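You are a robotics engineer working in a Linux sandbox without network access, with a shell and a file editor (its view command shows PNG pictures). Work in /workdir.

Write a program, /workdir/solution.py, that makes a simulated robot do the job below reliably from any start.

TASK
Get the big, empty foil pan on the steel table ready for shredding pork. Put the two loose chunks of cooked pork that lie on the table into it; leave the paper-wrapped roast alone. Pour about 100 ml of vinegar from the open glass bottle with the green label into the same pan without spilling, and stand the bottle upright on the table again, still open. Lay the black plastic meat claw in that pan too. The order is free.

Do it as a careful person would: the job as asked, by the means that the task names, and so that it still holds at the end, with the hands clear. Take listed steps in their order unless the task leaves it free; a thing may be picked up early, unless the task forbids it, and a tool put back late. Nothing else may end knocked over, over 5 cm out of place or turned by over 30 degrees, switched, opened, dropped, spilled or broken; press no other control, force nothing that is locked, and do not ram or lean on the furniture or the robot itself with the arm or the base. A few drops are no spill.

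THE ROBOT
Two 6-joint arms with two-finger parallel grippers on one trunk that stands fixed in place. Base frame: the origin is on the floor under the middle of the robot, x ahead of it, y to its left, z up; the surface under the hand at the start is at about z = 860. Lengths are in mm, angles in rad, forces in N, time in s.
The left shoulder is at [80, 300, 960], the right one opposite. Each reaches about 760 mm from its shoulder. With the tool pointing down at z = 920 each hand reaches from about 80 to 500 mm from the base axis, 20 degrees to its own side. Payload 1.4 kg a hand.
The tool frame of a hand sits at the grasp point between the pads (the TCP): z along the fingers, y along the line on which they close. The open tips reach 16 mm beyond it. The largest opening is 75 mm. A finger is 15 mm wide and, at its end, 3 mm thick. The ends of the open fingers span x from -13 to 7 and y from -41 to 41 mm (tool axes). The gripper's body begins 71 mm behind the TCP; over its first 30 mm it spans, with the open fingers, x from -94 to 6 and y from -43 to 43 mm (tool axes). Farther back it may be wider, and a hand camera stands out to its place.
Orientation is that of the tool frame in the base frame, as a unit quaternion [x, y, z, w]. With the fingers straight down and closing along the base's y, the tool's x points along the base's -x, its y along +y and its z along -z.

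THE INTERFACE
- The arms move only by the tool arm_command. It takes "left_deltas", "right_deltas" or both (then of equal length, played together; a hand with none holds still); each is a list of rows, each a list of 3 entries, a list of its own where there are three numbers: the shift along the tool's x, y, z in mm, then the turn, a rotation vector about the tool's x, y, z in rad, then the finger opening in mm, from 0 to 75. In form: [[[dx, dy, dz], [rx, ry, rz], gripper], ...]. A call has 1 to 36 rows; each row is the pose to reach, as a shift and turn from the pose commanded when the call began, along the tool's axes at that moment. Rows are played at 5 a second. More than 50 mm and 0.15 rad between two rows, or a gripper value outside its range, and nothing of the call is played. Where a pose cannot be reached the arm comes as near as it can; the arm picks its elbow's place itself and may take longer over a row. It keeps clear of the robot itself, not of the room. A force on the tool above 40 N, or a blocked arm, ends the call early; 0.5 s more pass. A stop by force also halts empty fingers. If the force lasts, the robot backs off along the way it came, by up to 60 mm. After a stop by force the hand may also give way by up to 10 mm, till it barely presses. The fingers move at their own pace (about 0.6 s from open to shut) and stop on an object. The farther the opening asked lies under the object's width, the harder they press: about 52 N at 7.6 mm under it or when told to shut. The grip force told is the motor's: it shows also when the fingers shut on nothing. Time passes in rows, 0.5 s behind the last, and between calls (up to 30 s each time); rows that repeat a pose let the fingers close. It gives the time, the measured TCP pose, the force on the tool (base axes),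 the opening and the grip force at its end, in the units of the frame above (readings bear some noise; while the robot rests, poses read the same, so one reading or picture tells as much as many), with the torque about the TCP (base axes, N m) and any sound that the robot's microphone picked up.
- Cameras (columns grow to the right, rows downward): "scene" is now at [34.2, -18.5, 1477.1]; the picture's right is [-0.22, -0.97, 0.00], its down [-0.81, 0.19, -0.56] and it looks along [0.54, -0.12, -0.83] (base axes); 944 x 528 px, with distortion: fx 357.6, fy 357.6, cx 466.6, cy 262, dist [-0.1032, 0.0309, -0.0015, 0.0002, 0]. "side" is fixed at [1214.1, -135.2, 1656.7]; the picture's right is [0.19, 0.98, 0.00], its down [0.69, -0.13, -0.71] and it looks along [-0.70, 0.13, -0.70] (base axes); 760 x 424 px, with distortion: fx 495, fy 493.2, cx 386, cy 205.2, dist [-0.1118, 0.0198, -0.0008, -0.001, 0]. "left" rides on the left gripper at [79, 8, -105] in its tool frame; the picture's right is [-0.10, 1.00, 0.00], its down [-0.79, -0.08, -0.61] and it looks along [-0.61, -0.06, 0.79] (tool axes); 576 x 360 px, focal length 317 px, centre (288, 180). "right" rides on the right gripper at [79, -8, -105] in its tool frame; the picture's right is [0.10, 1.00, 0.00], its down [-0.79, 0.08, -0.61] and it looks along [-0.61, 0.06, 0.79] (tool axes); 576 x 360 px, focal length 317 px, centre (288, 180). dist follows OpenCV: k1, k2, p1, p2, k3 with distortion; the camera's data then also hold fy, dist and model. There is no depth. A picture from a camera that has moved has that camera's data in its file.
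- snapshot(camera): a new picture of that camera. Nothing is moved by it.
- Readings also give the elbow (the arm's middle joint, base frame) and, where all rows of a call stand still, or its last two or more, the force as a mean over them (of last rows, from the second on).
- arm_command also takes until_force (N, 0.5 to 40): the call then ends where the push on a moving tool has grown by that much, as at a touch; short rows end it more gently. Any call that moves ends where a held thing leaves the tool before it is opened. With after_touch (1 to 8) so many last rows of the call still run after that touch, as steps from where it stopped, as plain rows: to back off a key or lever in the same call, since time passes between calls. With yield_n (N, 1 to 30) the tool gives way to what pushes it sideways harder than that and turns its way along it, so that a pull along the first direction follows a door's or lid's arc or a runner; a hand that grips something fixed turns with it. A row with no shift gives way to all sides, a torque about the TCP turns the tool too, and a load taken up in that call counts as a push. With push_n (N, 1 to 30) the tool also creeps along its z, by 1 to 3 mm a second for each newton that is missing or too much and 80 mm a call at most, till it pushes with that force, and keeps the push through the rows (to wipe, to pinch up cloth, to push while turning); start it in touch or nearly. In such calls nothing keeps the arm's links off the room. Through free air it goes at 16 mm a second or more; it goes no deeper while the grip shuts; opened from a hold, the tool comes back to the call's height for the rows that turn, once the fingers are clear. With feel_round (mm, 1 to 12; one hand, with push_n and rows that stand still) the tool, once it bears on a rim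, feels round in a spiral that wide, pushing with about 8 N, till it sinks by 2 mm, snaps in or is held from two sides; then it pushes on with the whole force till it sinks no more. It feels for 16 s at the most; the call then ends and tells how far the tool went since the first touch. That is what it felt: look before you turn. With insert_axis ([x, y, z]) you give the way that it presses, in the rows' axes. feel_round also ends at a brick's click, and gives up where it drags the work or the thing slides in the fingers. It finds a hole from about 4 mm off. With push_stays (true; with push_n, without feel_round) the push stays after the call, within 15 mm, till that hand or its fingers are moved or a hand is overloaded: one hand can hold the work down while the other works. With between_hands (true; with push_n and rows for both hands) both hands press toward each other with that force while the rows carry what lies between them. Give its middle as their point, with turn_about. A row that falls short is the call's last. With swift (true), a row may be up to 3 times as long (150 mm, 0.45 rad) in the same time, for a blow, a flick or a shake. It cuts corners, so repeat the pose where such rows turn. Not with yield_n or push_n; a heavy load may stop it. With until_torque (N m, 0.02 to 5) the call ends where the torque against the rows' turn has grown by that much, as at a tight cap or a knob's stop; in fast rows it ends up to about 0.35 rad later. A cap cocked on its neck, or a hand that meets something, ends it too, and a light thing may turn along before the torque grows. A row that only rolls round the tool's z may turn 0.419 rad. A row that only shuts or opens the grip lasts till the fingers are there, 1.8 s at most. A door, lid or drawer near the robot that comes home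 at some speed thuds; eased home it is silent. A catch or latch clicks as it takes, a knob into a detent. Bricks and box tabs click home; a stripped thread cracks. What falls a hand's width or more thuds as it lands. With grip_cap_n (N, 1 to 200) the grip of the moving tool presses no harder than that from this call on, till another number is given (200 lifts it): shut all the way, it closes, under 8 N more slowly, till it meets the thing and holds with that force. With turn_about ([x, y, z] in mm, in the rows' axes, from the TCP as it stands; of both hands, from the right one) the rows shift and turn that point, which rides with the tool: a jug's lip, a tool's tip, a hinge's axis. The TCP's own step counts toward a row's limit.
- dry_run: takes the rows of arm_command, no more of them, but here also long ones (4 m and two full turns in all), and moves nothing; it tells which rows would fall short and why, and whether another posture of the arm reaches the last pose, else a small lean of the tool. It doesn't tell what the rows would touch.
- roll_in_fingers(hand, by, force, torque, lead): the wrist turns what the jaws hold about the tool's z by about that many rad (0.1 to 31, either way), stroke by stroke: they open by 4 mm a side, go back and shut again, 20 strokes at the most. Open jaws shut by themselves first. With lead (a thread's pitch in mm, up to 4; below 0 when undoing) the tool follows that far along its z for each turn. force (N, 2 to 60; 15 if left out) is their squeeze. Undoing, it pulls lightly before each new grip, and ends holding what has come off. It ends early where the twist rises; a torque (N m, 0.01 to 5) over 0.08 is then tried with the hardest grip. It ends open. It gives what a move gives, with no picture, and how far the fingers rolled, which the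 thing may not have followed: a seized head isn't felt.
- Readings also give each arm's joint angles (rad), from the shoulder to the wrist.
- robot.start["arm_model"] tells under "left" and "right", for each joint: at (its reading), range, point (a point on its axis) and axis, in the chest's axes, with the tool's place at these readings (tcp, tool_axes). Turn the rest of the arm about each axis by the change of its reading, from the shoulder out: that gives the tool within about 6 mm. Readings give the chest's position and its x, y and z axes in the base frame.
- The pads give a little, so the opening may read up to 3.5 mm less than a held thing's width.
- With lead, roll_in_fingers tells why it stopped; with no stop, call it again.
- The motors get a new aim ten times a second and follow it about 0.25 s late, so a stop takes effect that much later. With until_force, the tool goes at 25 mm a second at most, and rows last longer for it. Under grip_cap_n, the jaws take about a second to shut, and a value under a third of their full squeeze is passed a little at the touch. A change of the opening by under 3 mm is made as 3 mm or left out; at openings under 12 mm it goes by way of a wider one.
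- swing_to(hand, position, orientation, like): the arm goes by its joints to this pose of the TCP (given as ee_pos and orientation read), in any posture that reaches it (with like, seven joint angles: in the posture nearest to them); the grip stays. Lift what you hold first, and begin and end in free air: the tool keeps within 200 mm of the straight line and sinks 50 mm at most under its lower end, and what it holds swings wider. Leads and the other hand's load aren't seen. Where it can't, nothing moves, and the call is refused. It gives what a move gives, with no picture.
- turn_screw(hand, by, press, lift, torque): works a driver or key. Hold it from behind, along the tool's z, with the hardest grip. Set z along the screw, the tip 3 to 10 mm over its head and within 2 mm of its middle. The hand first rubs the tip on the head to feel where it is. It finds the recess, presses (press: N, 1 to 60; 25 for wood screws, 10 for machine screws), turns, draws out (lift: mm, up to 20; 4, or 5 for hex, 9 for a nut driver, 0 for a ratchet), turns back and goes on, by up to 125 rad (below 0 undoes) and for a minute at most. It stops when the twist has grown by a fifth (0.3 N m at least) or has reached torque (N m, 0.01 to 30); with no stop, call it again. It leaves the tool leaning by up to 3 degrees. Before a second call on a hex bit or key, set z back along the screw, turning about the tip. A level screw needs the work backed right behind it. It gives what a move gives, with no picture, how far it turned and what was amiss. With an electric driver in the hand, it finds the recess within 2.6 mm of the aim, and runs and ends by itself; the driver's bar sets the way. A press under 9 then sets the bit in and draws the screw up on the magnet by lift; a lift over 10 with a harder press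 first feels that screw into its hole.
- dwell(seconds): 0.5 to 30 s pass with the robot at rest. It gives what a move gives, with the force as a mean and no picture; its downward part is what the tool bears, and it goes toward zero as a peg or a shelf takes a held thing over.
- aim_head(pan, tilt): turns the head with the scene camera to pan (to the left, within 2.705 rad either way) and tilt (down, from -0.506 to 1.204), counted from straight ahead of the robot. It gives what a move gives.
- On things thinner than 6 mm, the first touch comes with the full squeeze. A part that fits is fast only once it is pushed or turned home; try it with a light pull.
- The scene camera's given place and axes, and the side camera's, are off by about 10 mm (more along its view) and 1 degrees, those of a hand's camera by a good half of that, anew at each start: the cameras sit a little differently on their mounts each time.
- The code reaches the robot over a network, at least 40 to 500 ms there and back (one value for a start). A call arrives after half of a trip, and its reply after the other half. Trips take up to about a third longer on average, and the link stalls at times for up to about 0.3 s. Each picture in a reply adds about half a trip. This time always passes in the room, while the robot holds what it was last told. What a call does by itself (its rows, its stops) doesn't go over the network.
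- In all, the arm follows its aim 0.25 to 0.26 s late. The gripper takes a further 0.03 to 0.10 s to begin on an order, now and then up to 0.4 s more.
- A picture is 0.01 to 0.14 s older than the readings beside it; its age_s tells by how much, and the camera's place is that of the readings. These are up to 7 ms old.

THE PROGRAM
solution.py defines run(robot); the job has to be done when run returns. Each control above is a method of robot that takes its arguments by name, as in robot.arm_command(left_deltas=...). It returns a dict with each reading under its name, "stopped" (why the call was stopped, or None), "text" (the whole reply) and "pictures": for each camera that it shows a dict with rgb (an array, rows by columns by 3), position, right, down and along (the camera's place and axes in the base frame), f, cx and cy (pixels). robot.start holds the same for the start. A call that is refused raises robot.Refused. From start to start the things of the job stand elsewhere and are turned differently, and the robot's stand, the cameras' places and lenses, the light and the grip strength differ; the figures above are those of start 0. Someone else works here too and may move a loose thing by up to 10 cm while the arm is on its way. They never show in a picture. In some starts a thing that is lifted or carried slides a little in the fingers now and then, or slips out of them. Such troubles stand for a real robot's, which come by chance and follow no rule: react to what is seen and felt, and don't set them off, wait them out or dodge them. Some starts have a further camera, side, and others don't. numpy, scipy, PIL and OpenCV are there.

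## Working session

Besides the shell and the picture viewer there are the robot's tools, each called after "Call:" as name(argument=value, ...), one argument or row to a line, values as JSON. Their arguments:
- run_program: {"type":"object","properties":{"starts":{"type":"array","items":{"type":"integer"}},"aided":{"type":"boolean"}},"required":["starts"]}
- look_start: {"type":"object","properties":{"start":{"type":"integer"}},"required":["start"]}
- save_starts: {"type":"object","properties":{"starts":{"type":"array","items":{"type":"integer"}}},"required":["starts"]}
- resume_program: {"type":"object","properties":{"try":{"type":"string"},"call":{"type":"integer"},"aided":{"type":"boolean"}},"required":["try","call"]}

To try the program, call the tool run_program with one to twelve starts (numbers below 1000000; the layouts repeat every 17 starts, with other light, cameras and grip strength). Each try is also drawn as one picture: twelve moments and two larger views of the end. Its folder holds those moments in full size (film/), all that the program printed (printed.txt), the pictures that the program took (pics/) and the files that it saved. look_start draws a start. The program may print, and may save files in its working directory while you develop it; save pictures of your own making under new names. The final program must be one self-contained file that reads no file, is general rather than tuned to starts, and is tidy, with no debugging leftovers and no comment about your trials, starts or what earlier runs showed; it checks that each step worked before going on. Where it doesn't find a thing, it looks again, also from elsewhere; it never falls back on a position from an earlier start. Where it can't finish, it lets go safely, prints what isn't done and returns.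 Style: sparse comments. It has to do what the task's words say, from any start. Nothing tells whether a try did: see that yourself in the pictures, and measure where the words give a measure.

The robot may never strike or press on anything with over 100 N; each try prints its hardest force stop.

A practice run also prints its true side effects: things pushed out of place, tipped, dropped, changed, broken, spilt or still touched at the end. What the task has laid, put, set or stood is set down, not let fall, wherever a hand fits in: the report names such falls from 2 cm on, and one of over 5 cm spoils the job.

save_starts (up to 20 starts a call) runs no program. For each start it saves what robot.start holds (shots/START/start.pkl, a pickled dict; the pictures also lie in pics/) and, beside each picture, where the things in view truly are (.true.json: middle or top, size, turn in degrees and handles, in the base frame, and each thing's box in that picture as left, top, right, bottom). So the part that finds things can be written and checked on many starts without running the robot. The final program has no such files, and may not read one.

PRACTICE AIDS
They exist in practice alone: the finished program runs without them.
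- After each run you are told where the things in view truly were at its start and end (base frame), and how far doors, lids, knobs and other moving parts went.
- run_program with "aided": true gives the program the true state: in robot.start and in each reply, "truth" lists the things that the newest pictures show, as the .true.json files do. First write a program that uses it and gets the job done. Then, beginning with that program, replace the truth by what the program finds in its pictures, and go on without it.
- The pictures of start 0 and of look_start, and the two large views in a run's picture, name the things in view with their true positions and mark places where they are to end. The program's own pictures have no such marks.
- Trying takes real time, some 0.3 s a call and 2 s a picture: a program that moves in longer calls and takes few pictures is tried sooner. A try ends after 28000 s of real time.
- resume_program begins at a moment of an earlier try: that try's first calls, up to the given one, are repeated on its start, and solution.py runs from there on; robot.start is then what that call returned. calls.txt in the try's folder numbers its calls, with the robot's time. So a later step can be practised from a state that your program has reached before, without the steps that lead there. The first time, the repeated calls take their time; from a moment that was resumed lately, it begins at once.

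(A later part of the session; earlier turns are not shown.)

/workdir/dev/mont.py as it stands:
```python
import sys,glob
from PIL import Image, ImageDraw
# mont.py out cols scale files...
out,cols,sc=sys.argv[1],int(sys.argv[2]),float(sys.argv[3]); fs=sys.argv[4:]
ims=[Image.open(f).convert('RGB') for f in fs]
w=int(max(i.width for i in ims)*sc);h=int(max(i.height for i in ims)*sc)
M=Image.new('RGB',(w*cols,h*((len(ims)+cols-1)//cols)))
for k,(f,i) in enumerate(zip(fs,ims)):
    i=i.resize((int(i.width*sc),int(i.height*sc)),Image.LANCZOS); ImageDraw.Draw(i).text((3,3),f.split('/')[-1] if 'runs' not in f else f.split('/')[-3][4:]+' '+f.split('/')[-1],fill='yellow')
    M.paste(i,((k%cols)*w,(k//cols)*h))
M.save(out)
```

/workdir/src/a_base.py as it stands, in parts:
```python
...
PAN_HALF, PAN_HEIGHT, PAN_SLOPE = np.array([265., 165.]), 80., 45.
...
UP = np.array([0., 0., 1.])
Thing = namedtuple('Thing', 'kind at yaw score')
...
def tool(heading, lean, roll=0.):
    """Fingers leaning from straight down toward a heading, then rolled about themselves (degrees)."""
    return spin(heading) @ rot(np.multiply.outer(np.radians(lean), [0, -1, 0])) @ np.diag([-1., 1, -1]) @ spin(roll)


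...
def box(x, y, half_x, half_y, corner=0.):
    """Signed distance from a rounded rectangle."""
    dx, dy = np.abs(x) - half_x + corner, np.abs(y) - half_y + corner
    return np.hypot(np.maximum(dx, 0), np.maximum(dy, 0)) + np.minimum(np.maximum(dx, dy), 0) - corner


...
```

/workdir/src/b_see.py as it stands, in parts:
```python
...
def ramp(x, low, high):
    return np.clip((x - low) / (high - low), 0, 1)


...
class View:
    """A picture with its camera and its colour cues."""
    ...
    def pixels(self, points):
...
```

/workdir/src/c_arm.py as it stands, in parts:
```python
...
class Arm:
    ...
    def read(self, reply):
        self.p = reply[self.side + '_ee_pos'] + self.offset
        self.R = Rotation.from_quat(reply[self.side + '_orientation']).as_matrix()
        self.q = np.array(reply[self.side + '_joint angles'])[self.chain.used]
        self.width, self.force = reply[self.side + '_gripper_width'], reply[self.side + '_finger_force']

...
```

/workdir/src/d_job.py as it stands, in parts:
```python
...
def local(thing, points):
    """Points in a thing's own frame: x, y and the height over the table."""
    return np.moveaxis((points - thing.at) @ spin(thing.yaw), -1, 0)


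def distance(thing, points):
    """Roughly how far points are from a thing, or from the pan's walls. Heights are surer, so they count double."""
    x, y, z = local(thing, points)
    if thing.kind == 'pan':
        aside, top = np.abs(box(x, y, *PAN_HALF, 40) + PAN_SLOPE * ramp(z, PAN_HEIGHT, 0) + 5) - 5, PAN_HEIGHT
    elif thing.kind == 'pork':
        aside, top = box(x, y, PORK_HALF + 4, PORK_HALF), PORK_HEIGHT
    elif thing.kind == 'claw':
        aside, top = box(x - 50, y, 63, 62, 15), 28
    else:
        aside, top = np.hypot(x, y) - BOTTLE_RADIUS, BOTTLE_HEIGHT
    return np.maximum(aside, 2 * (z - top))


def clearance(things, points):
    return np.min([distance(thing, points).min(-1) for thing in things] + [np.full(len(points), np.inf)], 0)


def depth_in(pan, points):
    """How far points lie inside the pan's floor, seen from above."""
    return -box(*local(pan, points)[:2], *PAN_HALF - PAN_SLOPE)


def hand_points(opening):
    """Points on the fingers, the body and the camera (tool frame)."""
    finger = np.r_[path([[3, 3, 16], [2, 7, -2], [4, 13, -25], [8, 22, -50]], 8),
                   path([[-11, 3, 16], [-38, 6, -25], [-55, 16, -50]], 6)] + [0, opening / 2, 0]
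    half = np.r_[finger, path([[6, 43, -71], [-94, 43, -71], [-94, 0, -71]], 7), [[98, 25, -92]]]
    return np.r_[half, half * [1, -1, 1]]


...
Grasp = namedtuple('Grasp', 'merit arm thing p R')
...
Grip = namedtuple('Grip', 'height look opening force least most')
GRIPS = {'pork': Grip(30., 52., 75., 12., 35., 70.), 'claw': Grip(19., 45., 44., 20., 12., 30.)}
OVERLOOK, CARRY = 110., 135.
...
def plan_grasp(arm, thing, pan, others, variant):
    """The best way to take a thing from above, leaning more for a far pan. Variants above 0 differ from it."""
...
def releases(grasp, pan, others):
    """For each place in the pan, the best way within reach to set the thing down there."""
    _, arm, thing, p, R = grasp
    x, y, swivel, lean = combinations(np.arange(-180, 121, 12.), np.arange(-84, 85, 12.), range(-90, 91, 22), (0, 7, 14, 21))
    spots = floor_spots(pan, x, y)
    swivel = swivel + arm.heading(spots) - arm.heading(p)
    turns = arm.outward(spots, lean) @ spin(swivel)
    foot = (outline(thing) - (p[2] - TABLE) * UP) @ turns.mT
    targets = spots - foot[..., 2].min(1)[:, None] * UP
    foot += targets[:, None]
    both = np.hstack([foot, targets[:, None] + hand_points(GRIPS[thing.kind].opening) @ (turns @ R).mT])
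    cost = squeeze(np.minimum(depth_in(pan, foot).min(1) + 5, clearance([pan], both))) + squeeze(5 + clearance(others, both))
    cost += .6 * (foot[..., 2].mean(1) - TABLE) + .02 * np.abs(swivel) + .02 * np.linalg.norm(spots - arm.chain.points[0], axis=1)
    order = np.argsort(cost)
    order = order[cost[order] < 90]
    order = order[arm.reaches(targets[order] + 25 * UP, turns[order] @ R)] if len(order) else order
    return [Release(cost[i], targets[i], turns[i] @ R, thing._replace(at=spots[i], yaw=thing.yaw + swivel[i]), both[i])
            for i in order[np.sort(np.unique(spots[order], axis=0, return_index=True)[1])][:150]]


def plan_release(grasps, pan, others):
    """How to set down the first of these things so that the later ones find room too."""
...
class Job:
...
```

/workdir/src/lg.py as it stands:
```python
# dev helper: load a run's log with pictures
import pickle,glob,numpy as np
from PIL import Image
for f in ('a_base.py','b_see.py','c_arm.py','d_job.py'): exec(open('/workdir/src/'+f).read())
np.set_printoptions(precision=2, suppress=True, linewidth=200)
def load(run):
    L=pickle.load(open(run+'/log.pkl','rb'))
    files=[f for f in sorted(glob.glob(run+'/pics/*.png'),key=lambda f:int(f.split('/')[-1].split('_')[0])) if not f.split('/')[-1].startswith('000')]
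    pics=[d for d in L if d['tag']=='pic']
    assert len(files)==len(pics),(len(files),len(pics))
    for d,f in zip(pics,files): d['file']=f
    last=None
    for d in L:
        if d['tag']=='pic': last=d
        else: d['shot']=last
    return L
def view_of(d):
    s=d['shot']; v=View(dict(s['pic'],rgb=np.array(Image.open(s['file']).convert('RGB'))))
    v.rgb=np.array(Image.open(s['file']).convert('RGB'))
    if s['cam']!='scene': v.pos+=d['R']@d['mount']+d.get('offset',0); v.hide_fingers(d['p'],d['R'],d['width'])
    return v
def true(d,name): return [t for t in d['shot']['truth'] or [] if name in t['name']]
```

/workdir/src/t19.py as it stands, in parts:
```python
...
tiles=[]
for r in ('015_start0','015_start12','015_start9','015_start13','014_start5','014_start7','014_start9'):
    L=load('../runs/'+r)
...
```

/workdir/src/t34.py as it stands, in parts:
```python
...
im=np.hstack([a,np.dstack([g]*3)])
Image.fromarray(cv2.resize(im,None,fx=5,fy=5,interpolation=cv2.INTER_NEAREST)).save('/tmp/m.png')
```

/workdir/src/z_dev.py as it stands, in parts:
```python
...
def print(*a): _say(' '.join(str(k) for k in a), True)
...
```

View /workdir/runs/021_start39/pics/080_scene.png

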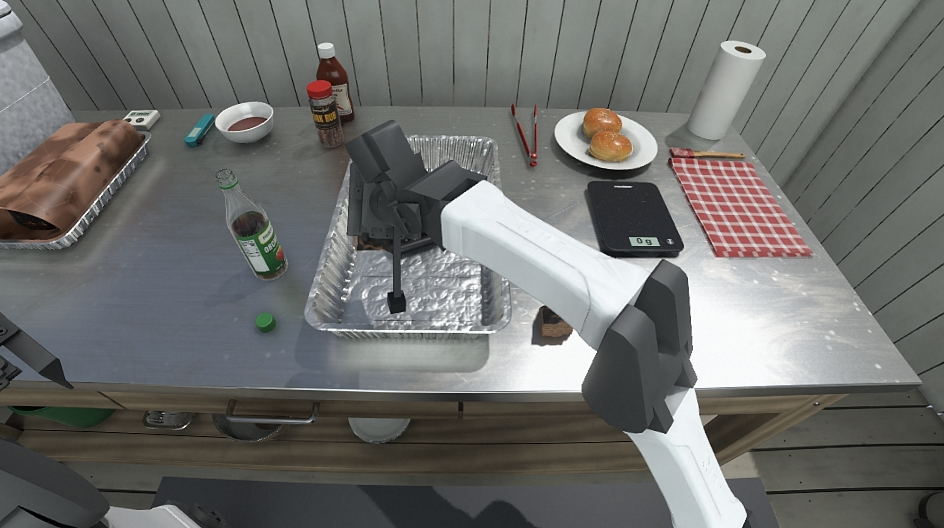

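```bash
cd /workdir/src; python - <<'E'
s=open('d_job.py').read()
s=s.replace('''    """Roughly how far points are from a thing, or from the pan's walls. Heights are surer, so they count double."""
    x, y, z = local(thing, points)
    if thing.kind == 'pan':
        aside, top = np.abs(box(x, y, *PAN_HALF, 40) + PAN_SLOPE * ramp(z, PAN_HEIGHT, 0) + 5) - 5, PAN_HEIGHT
''','''    """Roughly how far points are from a thing. Heights are surer, so they count double."""
    x, y, z = local(thing, points)
    if thing.kind in ('pan', 'inner wall'):
        outside = box(x, y, *PAN_HALF, 40) + PAN_SLOPE * ramp(z, PAN_HEIGHT, 0)
        aside, top = outside if thing.kind == 'pan' else -10 - outside, PAN_HEIGHT
''')
s=s.replace("clearance([pan], both)))","clearance([pan._replace(kind='inner wall')], both)))")
s=s.replace("[[98, 25, -92]]","[[94, 22, -92]]")
s=s.replace("Grip(30., 52., 75., 12., 35., 70.)","Grip(33., 50., 75., 12., 35., 70.)")
open('d_job.py','w').write(s)
E
cat > t39.py <<'E'
exec(open('lg.py').read())
import time,sys
S=pickle.load(open('../shots/0/start.pkl','rb'))
N=[]
def note(*a,**k): N.append(a)
class Rb: start=S
J=Job(Rb); L,Ra=J.arms
for dy in (-100,0,100):
 for e in ((0,0),(25,10)):
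  T=lambda k,x,y,a,d=dy:Thing(k,np.array([x+e[0],y+d+e[1],860.]),a,1)
  pan=T('pan',630,-10,0); P=[T('pork',436,-260,0),T('pork',432,-380,0)]; claw=T('claw',585,-273,8); B=T('bottle',550,280,0)
  gc=plan_grasp(Ra,claw,pan,P+[pan],0)
  for lean in (5,12,18,25,32,39):
    gs=[gc]+[Grasp(0,Ra,p,p.at+33*UP,tool(0,lean)) for p in P]
    oth=[B]; s=''; t=time.time()
    for k in range(3):
        try: c,p,R,laid,pts=plan_release(gs[k:],pan,oth)
        except Setback: s+='NOPLACE'; break
        if k==0: s+='tot%4.0f '%N[-1][1]
        s+='| %s c%3.0f tilt%2.0f wall%3.0f oth%3.0f %s'%(laid.kind,c,np.degrees(np.arccos(min(1,(R@gs[k].R.T)[2,2]))),min(depth_in(pan,pts[:25]).min()+5,clearance([pan._replace(kind='inner wall')],pts[None])[0]),min(99,clearance(oth,pts[None])[0]),np.array(local(pan,p)[:2]).round().astype(int))
        oth=oth+[laid]
    print(dy,e,lean,s,'%.1fs'%(time.time()-t))
E
python t39.py
```

```text
-100 (0, 0) 5 tot  43 | claw c 11 tilt 0 wall 35 oth 99 [-60 -12]| pork c 15 tilt 7 wall 28 oth 28 [-144   48]| pork c 13 tilt 0 wall 29 oth 31 [-144  -48] 4.8s
-100 (0, 0) 12 tot  38 | claw c 11 tilt 0 wall 35 oth 99 [-60 -12]| pork c 12 tilt 0 wall 28 oth 31 [-144   48]| pork c 13 tilt 0 wall 29 oth 31 [-144  -48] 4.7s
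-100 (0, 0) 18 tot  40 | claw c 17 tilt 7 wall 36 oth 99 [-24 -12]| pork c 11 tilt 0 wall 31 oth 29 [-96 -48]| pork c 13 tilt 0 wall 33 oth 26 [-144   36] 4.7s
-100 (0, 0) 25 tot  40 | claw c 17 tilt 7 wall 36 oth 99 [-24 -12]| pork c 11 tilt 0 wall 31 oth 29 [-96 -48]| pork c 13 tilt 0 wall 33 oth 26 [-144   36] 4.2s
-100 (0, 0) 32 tot  47 | claw c 22 tilt14 wall 44 oth 99 [0 0]| pork c 12 tilt 0 wall 30 oth 77 [-144   36]| pork c 13 tilt 0 wall 30 oth 25 [-72 -48] 4.0s
-100 (0, 0) 39 tot  49 | claw c 22 tilt14 wall 44 oth 99 [0 0]| pork c 12 tilt 0 wall 30 oth 78 [-144   36]| pork c 15 tilt 0 wall 30 oth 22 [-72 -48] 3.7s
-100 (25, 10) 5 tot  47 | claw c 11 tilt 0 wall 35 oth 99 [-60 -12]| pork c 13 tilt 0 wall 30 oth 32 [-144  -48]| pork c 20 tilt14 wall 28 oth 34 [-156   48] 4.9s
-100 (25, 10) 12 tot  45 | claw c 11 tilt 0 wall 35 oth 99 [-60 -12]| pork c 16 tilt 7 wall 27 oth 29 [-144   48]| pork c 13 tilt 0 wall 28 oth 31 [-144  -48] 4.9s
-100 (25, 10) 18 tot  44 | claw c 11 tilt 0 wall 35 oth 99 [-60 -12]| pork c 15 tilt 0 wall 23 oth 41 [-144  -48]| pork c 18 tilt 7 wall 32 oth 23 [-144   48] 4.7s
-100 (25, 10) 25 tot  42 | claw c 17 tilt 7 wall 36 oth 99 [-24 -12]| pork c 11 tilt 0 wall 31 oth 29 [-96 -48]| pork c 13 tilt 0 wall 35 oth 25 [-144   36] 4.4s
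-100 (25, 10) 32 tot  50 | claw c 23 tilt14 wall 46 oth 99 [0 0]| pork c 13 tilt 0 wall 32 oth 71 [-144   36]| pork c 14 tilt 0 wall 29 oth 24 [-72 -48] 3.6s
-100 (25, 10) 39 tot  50 | claw c 23 tilt14 wall 46 oth 99 [0 0]| pork c 12 tilt 0 wall 32 oth 30 [-72 -48]| pork c 15 tilt 0 wall 35 oth 21 [-144   36] 3.4s
0 (0, 0) 5 tot  51 | claw c 12 tilt 0 wall 35 oth 99 [-72 -12]| pork c 24 tilt21 wall 28 oth 25 [-156   48]| pork c 19 tilt 7 wall 25 oth 30 [-156  -48] 4.9s
0 (0, 0) 12 tot  45 | claw c 12 tilt 0 wall 35 oth 99 [-72 -12]| pork c 11 tilt 0 wall 31 oth 29 [-144  -48]| pork c 22 tilt14 wall 28 oth 24 [-156   48] 4.8s
0 (0, 0) 18 tot  49 | claw c 12 tilt 0 wall 35 oth 99 [-72 -12]| pork c 16 tilt 0 wall 23 oth 29 [-144  -48]| pork c 22 tilt14 wall 28 oth 25 [-156   48] 4.5s
0 (0, 0) 25 tot  52 | claw c 18 tilt 7 wall 40 oth 99 [-36   0]| pork c 17 tilt 0 wall 30 oth 18 [-96 -48]| pork c 16 tilt 7 wall 32 oth 37 [-144   48] 3.9s
0 (0, 0) 32 tot  53 | claw c 24 tilt14 wall 32 oth 99 [  0 -12]| pork c 13 tilt 0 wall 30 oth 27 [-72 -48]| pork c 15 tilt 0 wall 35 oth 22 [-144   36] 3.7s
0 (0, 0) 39 tot  52 | claw c 24 tilt14 wall 32 oth 99 [  0 -12]| pork c 13 tilt 0 wall 30 oth 27 [-72 -48]| pork c 14 tilt 0 wall 35 oth 24 [-144   36] 3.3s
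0 (25, 10) 5 tot  65 | claw c 18 tilt 7 wall 36 oth 99 [-60 -12]| pork c 16 tilt14 wall 36 oth 34 [-144  -48]| pork c 27 tilt21 wall 24 oth 32 [-156   36] 4.6s
0 (25, 10) 12 tot  59 | claw c 18 tilt 7 wall 36 oth 99 [-60 -12]| pork c 15 tilt 7 wall 29 oth 37 [-144  -48]| pork c 23 tilt21 wall 35 oth 26 [-144   36] 4.5s
0 (25, 10) 18 tot  56 | claw c 18 tilt 7 wall 36 oth 99 [-60 -12]| pork c 17 tilt 0 wall 23 oth 38 [-144  -48]| pork c 21 tilt14 wall 28 oth 32 [-156   48] 4.2s
0 (25, 10) 25 tot  63 | claw c 24 tilt14 wall 42 oth 99 [-36   0]| pork c 20 tilt 0 wall 20 oth 30 [-108  -48]| pork c 19 tilt 7 wall 26 oth 30 [-156   36] 3.6s
0 (25, 10) 32 tot  62 | claw c 30 tilt21 wall 36 oth 99 [-12  12]| pork c 13 tilt 0 wall 32 oth 30 [-84 -36]| pork c 19 tilt 7 wall 38 oth 22 [-144   36] 3.1s
0 (25, 10) 39 tot  60 | claw c 30 tilt21 wall 37 oth 99 [0 0]| pork c 14 tilt 0 wall 29 oth 28 [-72 -48]| pork c 17 tilt 7 wall 37 oth 27 [-144   36] 3.0s
100 (0, 0) 5 tot 101 | claw c 36 tilt14 wall 16 oth 99 [-36   0]| pork c 26 tilt21 wall 25 oth 45 [-156   12]| pork c 39 tilt21 wall 16 oth 19 [-108  -60] 4.1s
100 (0, 0) 12 tot  95 | claw c 36 tilt14 wall 16 oth 99 [-36   0]| pork c 29 tilt21 wall 22 oth 22 [-96 -60]| pork c 26 tilt21 wall 26 oth 30 [-156   12] 4.0s
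100 (0, 0) 18 tot  89 | claw c 36 tilt14 wall 16 oth 99 [-36   0]| pork c 22 tilt21 wall 27 oth 29 [-108  -48]| pork c 30 tilt21 wall 29 oth 18 [-156   24] 3.8s
100 (0, 0) 25 tot  87 | claw c 36 tilt14 wall 16 oth 99 [-36   0]| pork c 24 tilt21 wall 24 oth 33 [-120  -36]| pork c 26 tilt21 wall 29 oth 24 [-156   48] 3.3s
100 (0, 0) 32 tot  87 | claw c 48 tilt21 wall 12 oth 99 [-12   0]| pork c 20 tilt 7 wall 29 oth 22 [-72 -48]| pork c 20 tilt14 wall 34 oth 36 [-144   36] 3.0s
100 (0, 0) 39 tot  84 | claw c 36 tilt14 wall 16 oth 99 [-36   0]| pork c 30 tilt 0 wall 19 oth 15 [-84 -48]| pork c 18 tilt 7 wall 35 oth 26 [-144   36] 2.7s
100 (25, 10) 5 tot 143 | claw c 38 tilt14 wall 15 oth 99 [-72   0]| pork c 25 tilt21 wall 25 oth 39 [-156  -60]| pork c 81 tilt21 wall 25 oth-10 [-156  -60] 4.1s
100 (25, 10) 12 tot 137 | claw c 38 tilt14 wall 15 oth 99 [-72   0]| pork c 46 tilt21 wall  9 oth 27 [-132  -72]| pork c 53 tilt21 wall 16 oth  8 [-168  -12] 4.0s
100 (25, 10) 18 tot 121 | claw c 48 tilt21 wall 12 oth 99 [-36   0]| pork c 34 tilt21 wall 18 oth 22 [-96 -60]| pork c 38 tilt21 wall 17 oth 20 [-168    0] 3.7s
100 (25, 10) 25 tot 107 | claw c 48 tilt21 wall 12 oth 99 [-36   0]| pork c 35 tilt14 wall 15 oth 24 [-96 -60]| pork c 24 tilt21 wall 31 oth 31 [-144   24] 3.2s
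100 (25, 10) 32 tot 108 | claw c 48 tilt21 wall 12 oth 99 [-36   0]| pork c 37 tilt 7 wall 11 oth 27 [-96 -60]| pork c 22 tilt14 wall 28 oth 28 [-144   24] 2.8s
100 (25, 10) 39 tot 114 | claw c 48 tilt21 wall 12 oth 99 [-36   0]| pork c 40 tilt 7 wall 13 oth 16 [-84 -60]| pork c 21 tilt14 wall 31 oth 30 [-144   36] 2.6s
```

```bash
cd /workdir/src; cut -c1-220 ../runs/022_start12/notes.txt | head -40; ls ../runs/022_start12/pics | grep png | tr '\n' ' '; python - <<'E'
exec(open('lg.py').read())
for r in ('017_start0','017_start12','017_start5','022_start12'):
    L=load('../runs/'+r)
    for d in L:
        if d['tag']=='pic' and d['truth']: 
            T=[(t['centre'],t['yaw'],t['tilt'],t['size']) for t in d['truth'] if 'piece' in t['name']]
            if any(t[2]>40 for t in T): print(r,d['file'][-14:],T)
E
```

```text
#6 t145 survey [pan(629,-114 y1 s0.55) pork(495,-598 y18 s0.45) pork(478,-175 y6 s0.39) claw(579,-141 y6 s0.35) bottle(540,180 y0 s0.73)]
#6 t145 plans [[13.300 pork]]
#6 t145 place 11.912 [pork(496,-80 y99 s0.45)]
#6 t145 pick pork(495,-598 y18 s0.45)
#9 t152 spot pork(495,-598 y18 s0.45) [pork(544,-578 y-1 s0.29) pork(472,-571 y18 s0.28)] | p[ 461.4 -597.1 1000.5] e[-0.3  0.4  0.5] r[-0.  -0.1 -0. ] w74.7 f0 load0.000
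#12 t155 spot pork(472,-571 y18 s0.28) [pork(525,-549 y27 s0.30) pork(514,-607 y-72 s0.23) pork(450,-579 y24 s0.22)] | p[ 459.1 -560.8  940.5] e[ 0.6  0.9 -1.5] r[ 0.2  0.2 -0.1] w74.7 f0 load0.000
Setback: the pork is not where it was
#16 t161 survey [pan(628,-114 y1 s0.56) pork(495,-598 y18 s0.46) pork(478,-175 y6 s0.39) claw(579,-141 y6 s0.36) bottle(540,180 y0 s0.71)]
#16 t161 plans [[13.300 pork]]
#16 t161 place 11.875 [pork(496,-80 y99 s0.46)]
#16 t161 pick pork(495,-598 y18 s0.46)
#19 t168 spot pork(495,-598 y18 s0.46) [pork(544,-576 y-1 s0.29) pork(472,-571 y18 s0.29)] | p[ 461.4 -597.1 1001.3] e[-0.3  0.4  1.3] r[ 0.1 -0.1 -0. ] w74.7 f0 load0.000
#24 t172 spot pork(472,-571 y18 s0.29) [pork(524,-552 y28 s0.30) pork(450,-580 y24 s0.23) pork(514,-608 y-72 s0.22)] | p[ 458.4 -562.7  946.4] e[-0.1 -1.   4.4] r[-0.4 -0.4 -0.3] w74.7 f0 load0.000
Setback: the pork is not where it was
#28 t179 survey [pan(629,-114 y1 s0.55) pork(495,-598 y18 s0.45) pork(478,-175 y6 s0.39) claw(579,-141 y6 s0.35) bottle(540,180 y0 s0.72)]
#28 t179 plans [[1.300 pork]]
#28 t179 place 11.921 [pork(484,-80 y100 s0.45)]
#28 t179 pick pork(495,-598 y18 s0.45)
#31 t185 spot pork(495,-598 y18 s0.45) [pork(544,-578 y-0 s0.29) pork(475,-577 y12 s0.28)] | p[ 462.6 -597.   999.8] e[ 0.9  0.5 -0.2] r[ 0.1  0.  -0. ] w74.7 f0 load0.000
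#35 t188 spot pork(475,-577 y12 s0.28) [pork(527,-553 y28 s0.31) pork(470,-575 y0 s0.23)] | p[ 462.4 -566.2  940.7] e[ 0.4 -0.1 -1.3] r[-0.3  0.1 -0.1] w74.7 f0 load0.000
#39 t192 spot pork(470,-575 y0 s0.23) [pork(476,-574 y12 s0.28)] | p[ 459.5 -561.3  943.6] e[ 0.2 -0.1  1.6] r[-0.2 -0.  -0.1] w74.7 f0 load0.000
#43 t196 down  | p[ 477.  -575.4  891.7] e[ 1.3 -1.2  1.7] r[-0.1 -0.2 -0. ] w74.7 f0 load0.000
#45 t200 shut  | p[ 476.4 -574.   888.9] e[ 0.7  0.2 -1.1] r[ 0.3 -0.3  0.2] w51.1 f12 load0.000
#47 t203 lifted  | p[ 476.8 -574.1 1015.2] e[ 0.4 -0.1 -8.7] r[0.8 0.2 0.2] w51.1 f11 load0.150
#49 t205 pan [pan(629,-114 y1 s0.56)]
#49 t205 place 12.053 [pork(484,-80 y93 s0.28)]
#49 t205 release 0 0 0 [484.17 -79.84 888.9 ]
#51 t211 over pan(629,-114 y1 s0.55) | p[ 487.   -84.3 1021.6] e[ 2.8 -4.5 -2.3] r[ 0.5 -0.1 -0.6] w51.1 f12 load0.150
#56 t217 placed  | p[483.4 -79.4 893.2] e[-0.8  0.4  3.3] r[ 0.3 -0.5  0.2] w50.9 f10 load0.050
#58 t219 open  | p[483.6 -80.3 893.1] e[-0.6 -0.5  3.2] r[ 0.3 -0.5  0.1] w69.0 f0 load0.050
#63 t230 survey [pan(628,-114 y1 s0.54) pork(488,-80 y0 s0.55) pork(478,-175 y6 s0.39) pork(532,-102 y0 s0.21) claw(579,-141 y6 s0.36) bottle(540,183 y0 s0.72)]
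#63 t230 plans []
129_scene.png 135_scene.png 138_right.png 142_right.png 146_scene.png 149_right.png 155_right.png 159_scene.png 162_right.png 167_right.png 171_right.png 178_right.png 180_right.png 182_scene.png 184_scene.png 189_right.png 191_right.png 197_scene.png 017_start0 /035_scene.png [([439.0, -246.0, 893.0], -6.0, 90, [65.0, 55.0, 49.0]), ([432.0, -380.0, 887.0], 0.0, 0, [55.0, 55.0, 54.0])]
017_start0 /036_scene.png [([439.0, -246.0, 893.0], -6.0, 90, [65.0, 55.0, 49.0]), ([432.0, -380.0, 887.0], 0.0, 0, [55.0, 55.0, 54.0])]
017_start0 /038_right.png [([439.0, -246.0, 893.0], -6.0, 90, [65.0, 55.0, 49.0]), ([432.0, -380.0, 887.0], 0.0, 0, [55.0, 55.0, 54.0])]
017_start0 /041_right.png [([439.0, -246.0, 893.0], -6.0, 90, [65.0, 55.0, 49.0]), ([432.0, -380.0, 887.0], 0.0, 0, [55.0, 55.0, 54.0])]
017_start0 /043_right.png [([439.0, -246.0, 893.0], -6.0, 90, [65.0, 55.0, 49.0]), ([432.0, -380.0, 887.0], 0.0, 0, [55.0, 55.0, 54.0])]
017_start0 /058_scene.png [([439.0, -246.0, 893.0], -6.0, 90, [65.0, 55.0, 49.0]), ([438.0, -393.0, 888.0], 127.0, 90, [55.0, 55.0, 54.0])]
017_start0 /059_scene.png [([439.0, -246.0, 893.0], -6.0, 90, [65.0, 55.0, 49.0]), ([438.0, -393.0, 888.0], 127.0, 90, [55.0, 55.0, 54.0])]
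017_start0 /061_right.png [([439.0, -246.0, 893.0], -6.0, 90, [65.0, 55.0, 49.0]), ([438.0, -393.0, 888.0], 127.0, 90, [55.0, 55.0, 54.0])]
017_start0 /063_right.png [([439.0, -246.0, 893.0], -6.0, 90, [65.0, 55.0, 49.0]), ([438.0, -393.0, 888.0], 127.0, 90, [55.0, 55.0, 54.0])]
017_start0 /066_right.png [([439.0, -246.0, 893.0], -6.0, 90, [65.0, 55.0, 49.0]), ([438.0, -393.0, 888.0], 127.0, 90, [55.0, 55.0, 54.0])]
017_start0 /081_scene.png [([418.0, -254.0, 871.0], -157.0, 156, [65.0, 55.0, 49.0]), ([438.0, -393.0, 888.0], 127.0, 90, [55.0, 55.0, 54.0])]
017_start0 /082_scene.png [([418.0, -254.0, 871.0], -157.0, 156, [65.0, 55.0, 49.0]), ([438.0, -393.0, 888.0], 127.0, 90, [55.0, 55.0, 54.0])]
017_start0 /084_right.png [([418.0, -254.0, 871.0], -157.0, 156, [65.0, 55.0, 49.0]), ([438.0, -393.0, 888.0], 127.0, 90, [55.0, 55.0, 54.0])]
017_start0 /086_right.png [([418.0, -254.0, 871.0], -157.0, 156, [65.0, 55.0, 49.0]), ([438.0, -393.0, 888.0], 127.0, 90, [55.0, 55.0, 54.0])]
017_start0 /089_right.png [([418.0, -254.0, 871.0], -157.0, 156, [65.0, 55.0, 49.0]), ([438.0, -393.0, 888.0], 127.0, 90, [55.0, 55.0, 54.0])]
017_start0 /099_scene.png [([418.0, -254.0, 871.0], -157.0, 156, [65.0, 55.0, 49.0]), ([439.0, -390.0, 888.0], 166.0, 90, [55.0, 55.0, 54.0])]
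017_start0 /100_scene.png [([418.0, -254.0, 871.0], -157.0, 156, [65.0, 55.0, 49.0]), ([439.0, -390.0, 888.0], 166.0, 90, [55.0, 55.0, 54.0])]
017_start0 /102_right.png [([418.0, -254.0, 871.0], -157.0, 156, [65.0, 55.0, 49.0]), ([439.0, -390.0, 888.0], 166.0, 90, [55.0, 55.0, 54.0])]
017_start0 /104_right.png [([418.0, -254.0, 871.0], -157.0, 156, [65.0, 55.0, 49.0]), ([439.0, -390.0, 888.0], 166.0, 90, [55.0, 55.0, 54.0])]
017_start0 /107_right.png [([418.0, -254.0, 871.0], -157.0, 156, [65.0, 55.0, 49.0]), ([439.0, -390.0, 888.0], 166.0, 90, [55.0, 55.0, 54.0])]
017_start0 /121_scene.png [([488.0, -242.0, 871.0], -151.0, 156, [65.0, 55.0, 49.0]), ([439.0, -390.0, 888.0], 166.0, 90, [55.0, 55.0, 54.0])]
017_start0 /122_scene.png [([488.0, -242.0, 871.0], -151.0, 156, [65.0, 55.0, 49.0]), ([439.0, -390.0, 888.0], 166.0, 90, [55.0, 55.0, 54.0])]
017_start0 /124_right.png [([488.0, -242.0, 871.0], -151.0, 156, [65.0, 55.0, 49.0]), ([439.0, -390.0, 888.0], 166.0, 90, [55.0, 55.0, 54.0])]
017_start0 /126_right.png [([488.0, -242.0, 871.0], -151.0, 156, [65.0, 55.0, 49.0]), ([439.0, -390.0, 888.0], 166.0, 90, [55.0, 55.0, 54.0])]
017_start0 /128_right.png [([488.0, -242.0, 871.0], -151.0, 156, [65.0, 55.0, 49.0]), ([439.0, -390.0, 888.0], 166.0, 90, [55.0, 55.0, 54.0])]
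017_start0 /143_scene.png [([488.0, -242.0, 871.0], -151.0, 156, [65.0, 55.0, 49.0]), ([440.0, -375.0, 884.0], 152.0, 174, [55.0, 55.0, 54.0])]
017_start0 /145_scene.png [([488.0, -242.0, 871.0], -151.0, 156, [65.0, 55.0, 49.0]), ([440.0, -375.0, 884.0], 152.0, 174, [55.0, 55.0, 54.0])]
017_start0 /147_scene.png [([488.0, -242.0, 871.0], -151.0, 156, [65.0, 55.0, 49.0]), ([440.0, -375.0, 884.0], 152.0, 174, [55.0, 55.0, 54.0])]
017_start0 /149_scene.png [([488.0, -242.0, 871.0], -151.0, 156, [65.0, 55.0, 49.0]), ([440.0, -375.0, 884.0], 152.0, 174, [55.0, 55.0, 54.0])]
017_start0 /151_right.png [([488.0, -242.0, 871.0], -151.0, 156, [65.0, 55.0, 49.0]), ([440.0, -375.0, 884.0], 152.0, 174, [55.0, 55.0, 54.0])]
017_start0 s/155_left.png [([488.0, -242.0, 871.0], -151.0, 156, [65.0, 55.0, 49.0]), ([440.0, -375.0, 884.0], 152.0, 174, [55.0, 55.0, 54.0])]
017_start12 /057_scene.png [([487.0, -386.0, 885.0], -8.0, 0, [65.0, 55.0, 49.0]), ([434.0, -501.0, 888.0], 103.0, 90, [55.0, 55.0, 54.0])]
017_start12 /058_scene.png [([487.0, -386.0, 885.0], -8.0, 0, [65.0, 55.0, 49.0]), ([434.0, -501.0, 888.0], 103.0, 90, [55.0, 55.0, 54.0])]
017_start12 /060_right.png [([487.0, -386.0, 885.0], -8.0, 0, [65.0, 55.0, 49.0]), ([434.0, -501.0, 888.0], 103.0, 90, [55.0, 55.0, 54.0])]
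017_start12 /062_right.png [([487.0, -386.0, 885.0], -8.0, 0, [65.0, 55.0, 49.0]), ([434.0, -501.0, 888.0], 103.0, 90, [55.0, 55.0, 54.0])]
017_start12 /065_right.png [([487.0, -386.0, 885.0], -8.0, 0, [65.0, 55.0, 49.0]), ([434.0, -501.0, 888.0], 103.0, 90, [55.0, 55.0, 54.0])]
017_start12 /080_scene.png [([481.0, -369.0, 885.0], 27.0, 0, [65.0, 55.0, 49.0]), ([434.0, -501.0, 888.0], 103.0, 90, [55.0, 55.0, 54.0])]
017_start12 /081_scene.png [([481.0, -369.0, 885.0], 27.0, 0, [65.0, 55.0, 49.0]), ([434.0, -501.0, 888.0], 103.0, 90, [55.0, 55.0, 54.0])]
017_start12 /083_right.png [([481.0, -369.0, 885.0], 27.0, 0, [65.0, 55.0, 49.0]), ([434.0, -501.0, 888.0], 103.0, 90, [55.0, 55.0, 54.0])]
017_start12 /085_right.png [([481.0, -369.0, 885.0], 27.0, 0, [65.0, 55.0, 49.0]), ([434.0, -501.0, 888.0], 103.0, 90, [55.0, 55.0, 54.0])]
017_start12 /087_right.png [([481.0, -369.0, 885.0], 27.0, 0, [65.0, 55.0, 49.0]), ([434.0, -501.0, 888.0], 103.0, 90, [55.0, 55.0, 54.0])]
017_start12 /104_scene.png [([481.0, -369.0, 885.0], 27.0, 0, [65.0, 55.0, 49.0]), ([472.0, -564.0, 888.0], 115.0, 90, [55.0, 55.0, 54.0])]
017_start12 /105_scene.png [([481.0, -369.0, 885.0], 27.0, 0, [65.0, 55.0, 49.0]), ([472.0, -564.0, 888.0], 115.0, 90, [55.0, 55.0, 54.0])]
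017_start12 /107_right.png [([481.0, -369.0, 885.0], 27.0, 0, [65.0, 55.0, 49.0]), ([472.0, -564.0, 888.0], 115.0, 90, [55.0, 55.0, 54.0])]
017_start12 /109_right.png [([481.0, -369.0, 885.0], 27.0, 0, [65.0, 55.0, 49.0]), ([472.0, -564.0, 888.0], 115.0, 90, [55.0, 55.0, 54.0])]
017_start12 /112_right.png [([481.0, -369.0, 885.0], 27.0, 0, [65.0, 55.0, 49.0]), ([472.0, -564.0, 888.0], 115.0, 90, [55.0, 55.0, 54.0])]
017_start12 /124_scene.png [([478.0, -370.0, 885.0], 27.0, 0, [65.0, 55.0, 49.0]), ([472.0, -564.0, 888.0], 115.0, 90, [55.0, 55.0, 54.0])]
017_start12 /125_scene.png [([478.0, -370.0, 885.0], 27.0, 0, [65.0, 55.0, 49.0]), ([472.0, -564.0, 888.0], 115.0, 90, [55.0, 55.0, 54.0])]
017_start12 /127_right.png [([478.0, -370.0, 885.0], 27.0, 0, [65.0, 55.0, 49.0]), ([472.0, -564.0, 888.0], 115.0, 90, [55.0, 55.0, 54.0])]
017_start12 /129_right.png [([478.0, -370.0, 885.0], 27.0, 0, [65.0, 55.0, 49.0]), ([472.0, -564.0, 888.0], 115.0, 90, [55.0, 55.0, 54.0])]
017_start12 /131_right.png [([478.0, -370.0, 885.0], 27.0, 0, [65.0, 55.0, 49.0]), ([472.0, -564.0, 888.0], 115.0, 90, [55.0, 55.0, 54.0])]
017_start12 /148_scene.png [([478.0, -370.0, 885.0], 27.0, 0, [65.0, 55.0, 49.0]), ([432.0, -488.0, 888.0], 140.0, 90, [55.0, 55.0, 54.0])]
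017_start12 /150_scene.png [([478.0, -370.0, 885.0], 27.0, 0, [65.0, 55.0, 49.0]), ([432.0, -488.0, 888.0], 140.0, 90, [55.0, 55.0, 54.0])]
017_start12 /152_scene.png [([478.0, -370.0, 885.0], 27.0, 0, [65.0, 55.0, 49.0]), ([432.0, -488.0, 888.0], 140.0, 90, [55.0, 55.0, 54.0])]
017_start12 /154_scene.png [([478.0, -370.0, 885.0], 27.0, 0, [65.0, 55.0, 49.0]), ([432.0, -488.0, 888.0], 140.0, 90, [55.0, 55.0, 54.0])]
017_start12 /156_right.png [([478.0, -370.0, 885.0], 27.0, 0, [65.0, 55.0, 49.0]), ([432.0, -488.0, 888.0], 140.0, 90, [55.0, 55.0, 54.0])]
017_start12 s/160_left.png [([478.0, -370.0, 885.0], 27.0, 0, [65.0, 55.0, 49.0]), ([432.0, -488.0, 888.0], 140.0, 90, [55.0, 55.0, 54.0])]
017_start5 /036_scene.png [([425.0, -179.0, 893.0], 23.0, 90, [65.0, 55.0, 49.0]), ([432.0, -280.0, 887.0], 0.0, 0, [55.0, 55.0, 54.0])]
017_start5 /037_scene.png [([425.0, -179.0, 893.0], 23.0, 90, [65.0, 55.0, 49.0]), ([432.0, -280.0, 887.0], 0.0, 0, [55.0, 55.0, 54.0])]
017_start5 /039_right.png [([425.0, -179.0, 893.0], 23.0, 90, [65.0, 55.0, 49.0]), ([432.0, -280.0, 887.0], 0.0, 0, [55.0, 55.0, 54.0])]
017_start5 /041_right.png [([425.0, -179.0, 893.0], 23.0, 90, [65.0, 55.0, 49.0]), ([432.0, -280.0, 887.0], 0.0, 0, [55.0, 55.0, 54.0])]
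017_start5 /044_right.png [([425.0, -179.0, 893.0], 23.0, 90, [65.0, 55.0, 49.0]), ([432.0, -280.0, 887.0], 0.0, 0, [55.0, 55.0, 54.0])]
017_start5 /059_scene.png [([425.0, -179.0, 893.0], 23.0, 90, [65.0, 55.0, 49.0]), ([435.0, -276.0, 888.0], 153.0, 90, [55.0, 55.0, 54.0])]
017_start5 /060_scene.png [([425.0, -179.0, 893.0], 23.0, 90, [65.0, 55.0, 49.0]), ([435.0, -276.0, 888.0], 153.0, 90, [55.0, 55.0, 54.0])]
017_start5 /062_right.png [([425.0, -179.0, 893.0], 23.0, 90, [65.0, 55.0, 49.0]), ([435.0, -276.0, 888.0], 153.0, 90, [55.0, 55.0, 54.0])]
017_start5 /065_right.png [([425.0, -179.0, 893.0], 23.0, 90, [65.0, 55.0, 49.0]), ([435.0, -276.0, 888.0], 153.0, 90, [55.0, 55.0, 54.0])]
017_start5 /067_right.png [([425.0, -179.0, 893.0], 23.0, 90, [65.0, 55.0, 49.0]), ([435.0, -276.0, 888.0], 153.0, 90, [55.0, 55.0, 54.0])]
017_start5 /082_scene.png [([415.0, -163.0, 871.0], -163.0, 156, [65.0, 55.0, 49.0]), ([435.0, -276.0, 888.0], 153.0, 90, [55.0, 55.0, 54.0])]
017_start5 /083_scene.png [([415.0, -163.0, 871.0], -163.0, 156, [65.0, 55.0, 49.0]), ([435.0, -276.0, 888.0], 153.0, 90, [55.0, 55.0, 54.0])]
017_start5 /085_right.png [([415.0, -163.0, 871.0], -163.0, 156, [65.0, 55.0, 49.0]), ([435.0, -276.0, 888.0], 153.0, 90, [55.0, 55.0, 54.0])]
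017_start5 /087_right.png [([415.0, -163.0, 871.0], -163.0, 156, [65.0, 55.0, 49.0]), ([435.0, -276.0, 888.0], 153.0, 90, [55.0, 55.0, 54.0])]
017_start5 /090_right.png [([415.0, -163.0, 871.0], -163.0, 156, [65.0, 55.0, 49.0]), ([435.0, -276.0, 888.0], 153.0, 90, [55.0, 55.0, 54.0])]
017_start5 /105_scene.png [([415.0, -163.0, 871.0], -163.0, 156, [65.0, 55.0, 49.0]), ([452.0, -274.0, 884.0], 178.0, 174, [55.0, 55.0, 54.0])]
017_start5 /106_scene.png [([415.0, -163.0, 871.0], -163.0, 156, [65.0, 55.0, 49.0]), ([452.0, -274.0, 884.0], 178.0, 174, [55.0, 55.0, 54.0])]
017_start5 /108_right.png [([415.0, -163.0, 871.0], -163.0, 156, [65.0, 55.0, 49.0]), ([452.0, -274.0, 884.0], 178.0, 174, [55.0, 55.0, 54.0])]
017_start5 /110_right.png [([415.0, -163.0, 871.0], -163.0, 156, [65.0, 55.0, 49.0]), ([452.0, -274.0, 884.0], 178.0, 174, [55.0, 55.0, 54.0])]
017_start5 /112_right.png [([415.0, -163.0, 871.0], -163.0, 156, [65.0, 55.0, 49.0]), ([452.0, -274.0, 884.0], 178.0, 174, [55.0, 55.0, 54.0])]
017_start5 /130_scene.png [([524.0, -134.0, 871.0], -89.0, 156, [65.0, 55.0, 49.0]), ([452.0, -274.0, 884.0], 178.0, 174, [55.0, 55.0, 54.0])]
017_start5 /131_scene.png [([524.0, -134.0, 871.0], -89.0, 156, [65.0, 55.0, 49.0]), ([452.0, -274.0, 884.0], 178.0, 174, [55.0, 55.0, 54.0])]
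017_start5 /133_right.png [([524.0, -134.0, 871.0], -89.0, 156, [65.0, 55.0, 49.0]), ([452.0, -274.0, 884.0], 178.0, 174, [55.0, 55.0, 54.0])]
017_start5 /135_right.png [([524.0, -134.0, 871.0], -89.0, 156, [65.0, 55.0, 49.0]), ([452.0, -274.0, 884.0], 178.0, 174, [55.0, 55.0, 54.0])]
017_start5 /137_right.png [([524.0, -134.0, 871.0], -89.0, 156, [65.0, 55.0, 49.0]), ([452.0, -274.0, 884.0], 178.0, 174, [55.0, 55.0, 54.0])]
017_start5 /151_scene.png [([524.0, -134.0, 871.0], -89.0, 156, [65.0, 55.0, 49.0]), ([447.0, -288.0, 888.0], 162.0, 90, [55.0, 55.0, 54.0])]
017_start5 /153_scene.png [([524.0, -134.0, 871.0], -89.0, 156, [65.0, 55.0, 49.0]), ([447.0, -288.0, 888.0], 162.0, 90, [55.0, 55.0, 54.0])]
017_start5 /155_scene.png [([524.0, -134.0, 871.0], -89.0, 156, [65.0, 55.0, 49.0]), ([447.0, -288.0, 888.0], 162.0, 90, [55.0, 55.0, 54.0])]
017_start5 /157_scene.png [([524.0, -134.0, 871.0], -89.0, 156, [65.0, 55.0, 49.0]), ([447.0, -288.0, 888.0], 162.0, 90, [55.0, 55.0, 54.0])]
017_start5 /159_right.png [([524.0, -134.0, 871.0], -89.0, 156, [65.0, 55.0, 49.0]), ([447.0, -288.0, 888.0], 162.0, 90, [55.0, 55.0, 54.0])]
017_start5 s/163_left.png [([524.0, -134.0, 871.0], -89.0, 156, [65.0, 55.0, 49.0]), ([447.0, -288.0, 888.0], 162.0, 90, [55.0, 55.0, 54.0])]Traceback (most recent call last):
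  File "<stdin>", line 3, in <module>
  File "<string>", line 10, in load
AssertionError: (18, 17)
```

```bash
cd /workdir/src; sed -i "s/    assert len(files)==len(pics),(len(files),len(pics))/    files=files[len(files)-len(pics):]/" lg.py; cat > t40.py <<'E'
exec(open('lg.py').read())
ims=[]
want={'017_start0':['036','059','082','100','122','145'],'017_start12':['058','105','148'],'017_start5':['037','060','106','131','151'],'022_start12':['135','197'],'015_start0':[],'021_start39':['092']}
for r,ns in want.items():
    L=load('../runs/'+r)
    P=[d for d in L if d['tag']=='pic']
    if r=='015_start0': ns=[[d for d in P if d['n']==72][0]['file'].split('/')[-1][:3]]
    for d in P:
        if d['file'].split('/')[-1][:3] in ns:
            rgb=np.array(Image.open(d['file']).convert('RGB')); v=View(dict(d['pic'],rgb=rgb))
            for t in d['truth']:
                if 'piece' in t['name'] and t['tilt']>40:
                    u=v.pixels(np.array(t['centre'])).astype(int)
                    c=cv2.resize(rgb[u[1]-36:u[1]+36,u[0]-36:u[0]+36],None,fx=2.5,fy=2.5,interpolation=cv2.INTER_CUBIC)
                    cv2.putText(c,'%s %s'%(r[2:3]+r[9:],d['file'].split('/')[-1][:3]),(2,12),0,.4,(255,0,0)); cv2.putText(c,'%d y%d t%d'%(t['size'][0],t['yaw'],t['tilt']),(2,175),0,.4,(255,0,0)); ims.append(c)
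while len(ims)%7: ims.append(ims[0]*0)
Image.fromarray(np.vstack([np.hstack(ims[i:i+7]) for i in range(0,len(ims),7)])).save('/tmp/m.png')
E
python t40.py; cd ../runs; python ../dev/mont.py /tmp/n.png 3 0.75 022_start12/pics/138_right.png 022_start12/pics/142_right.png 022_start12/pics/178_right.png 017_start0/pics/061_right.png 017_start0/pics/102_right.png 017_start12/pics/060_right.png 017_start12/pics/107_right.png 017_start5/pics/062_right.png 017_start5/pics/039_right.png
```

```text
(no output)
```

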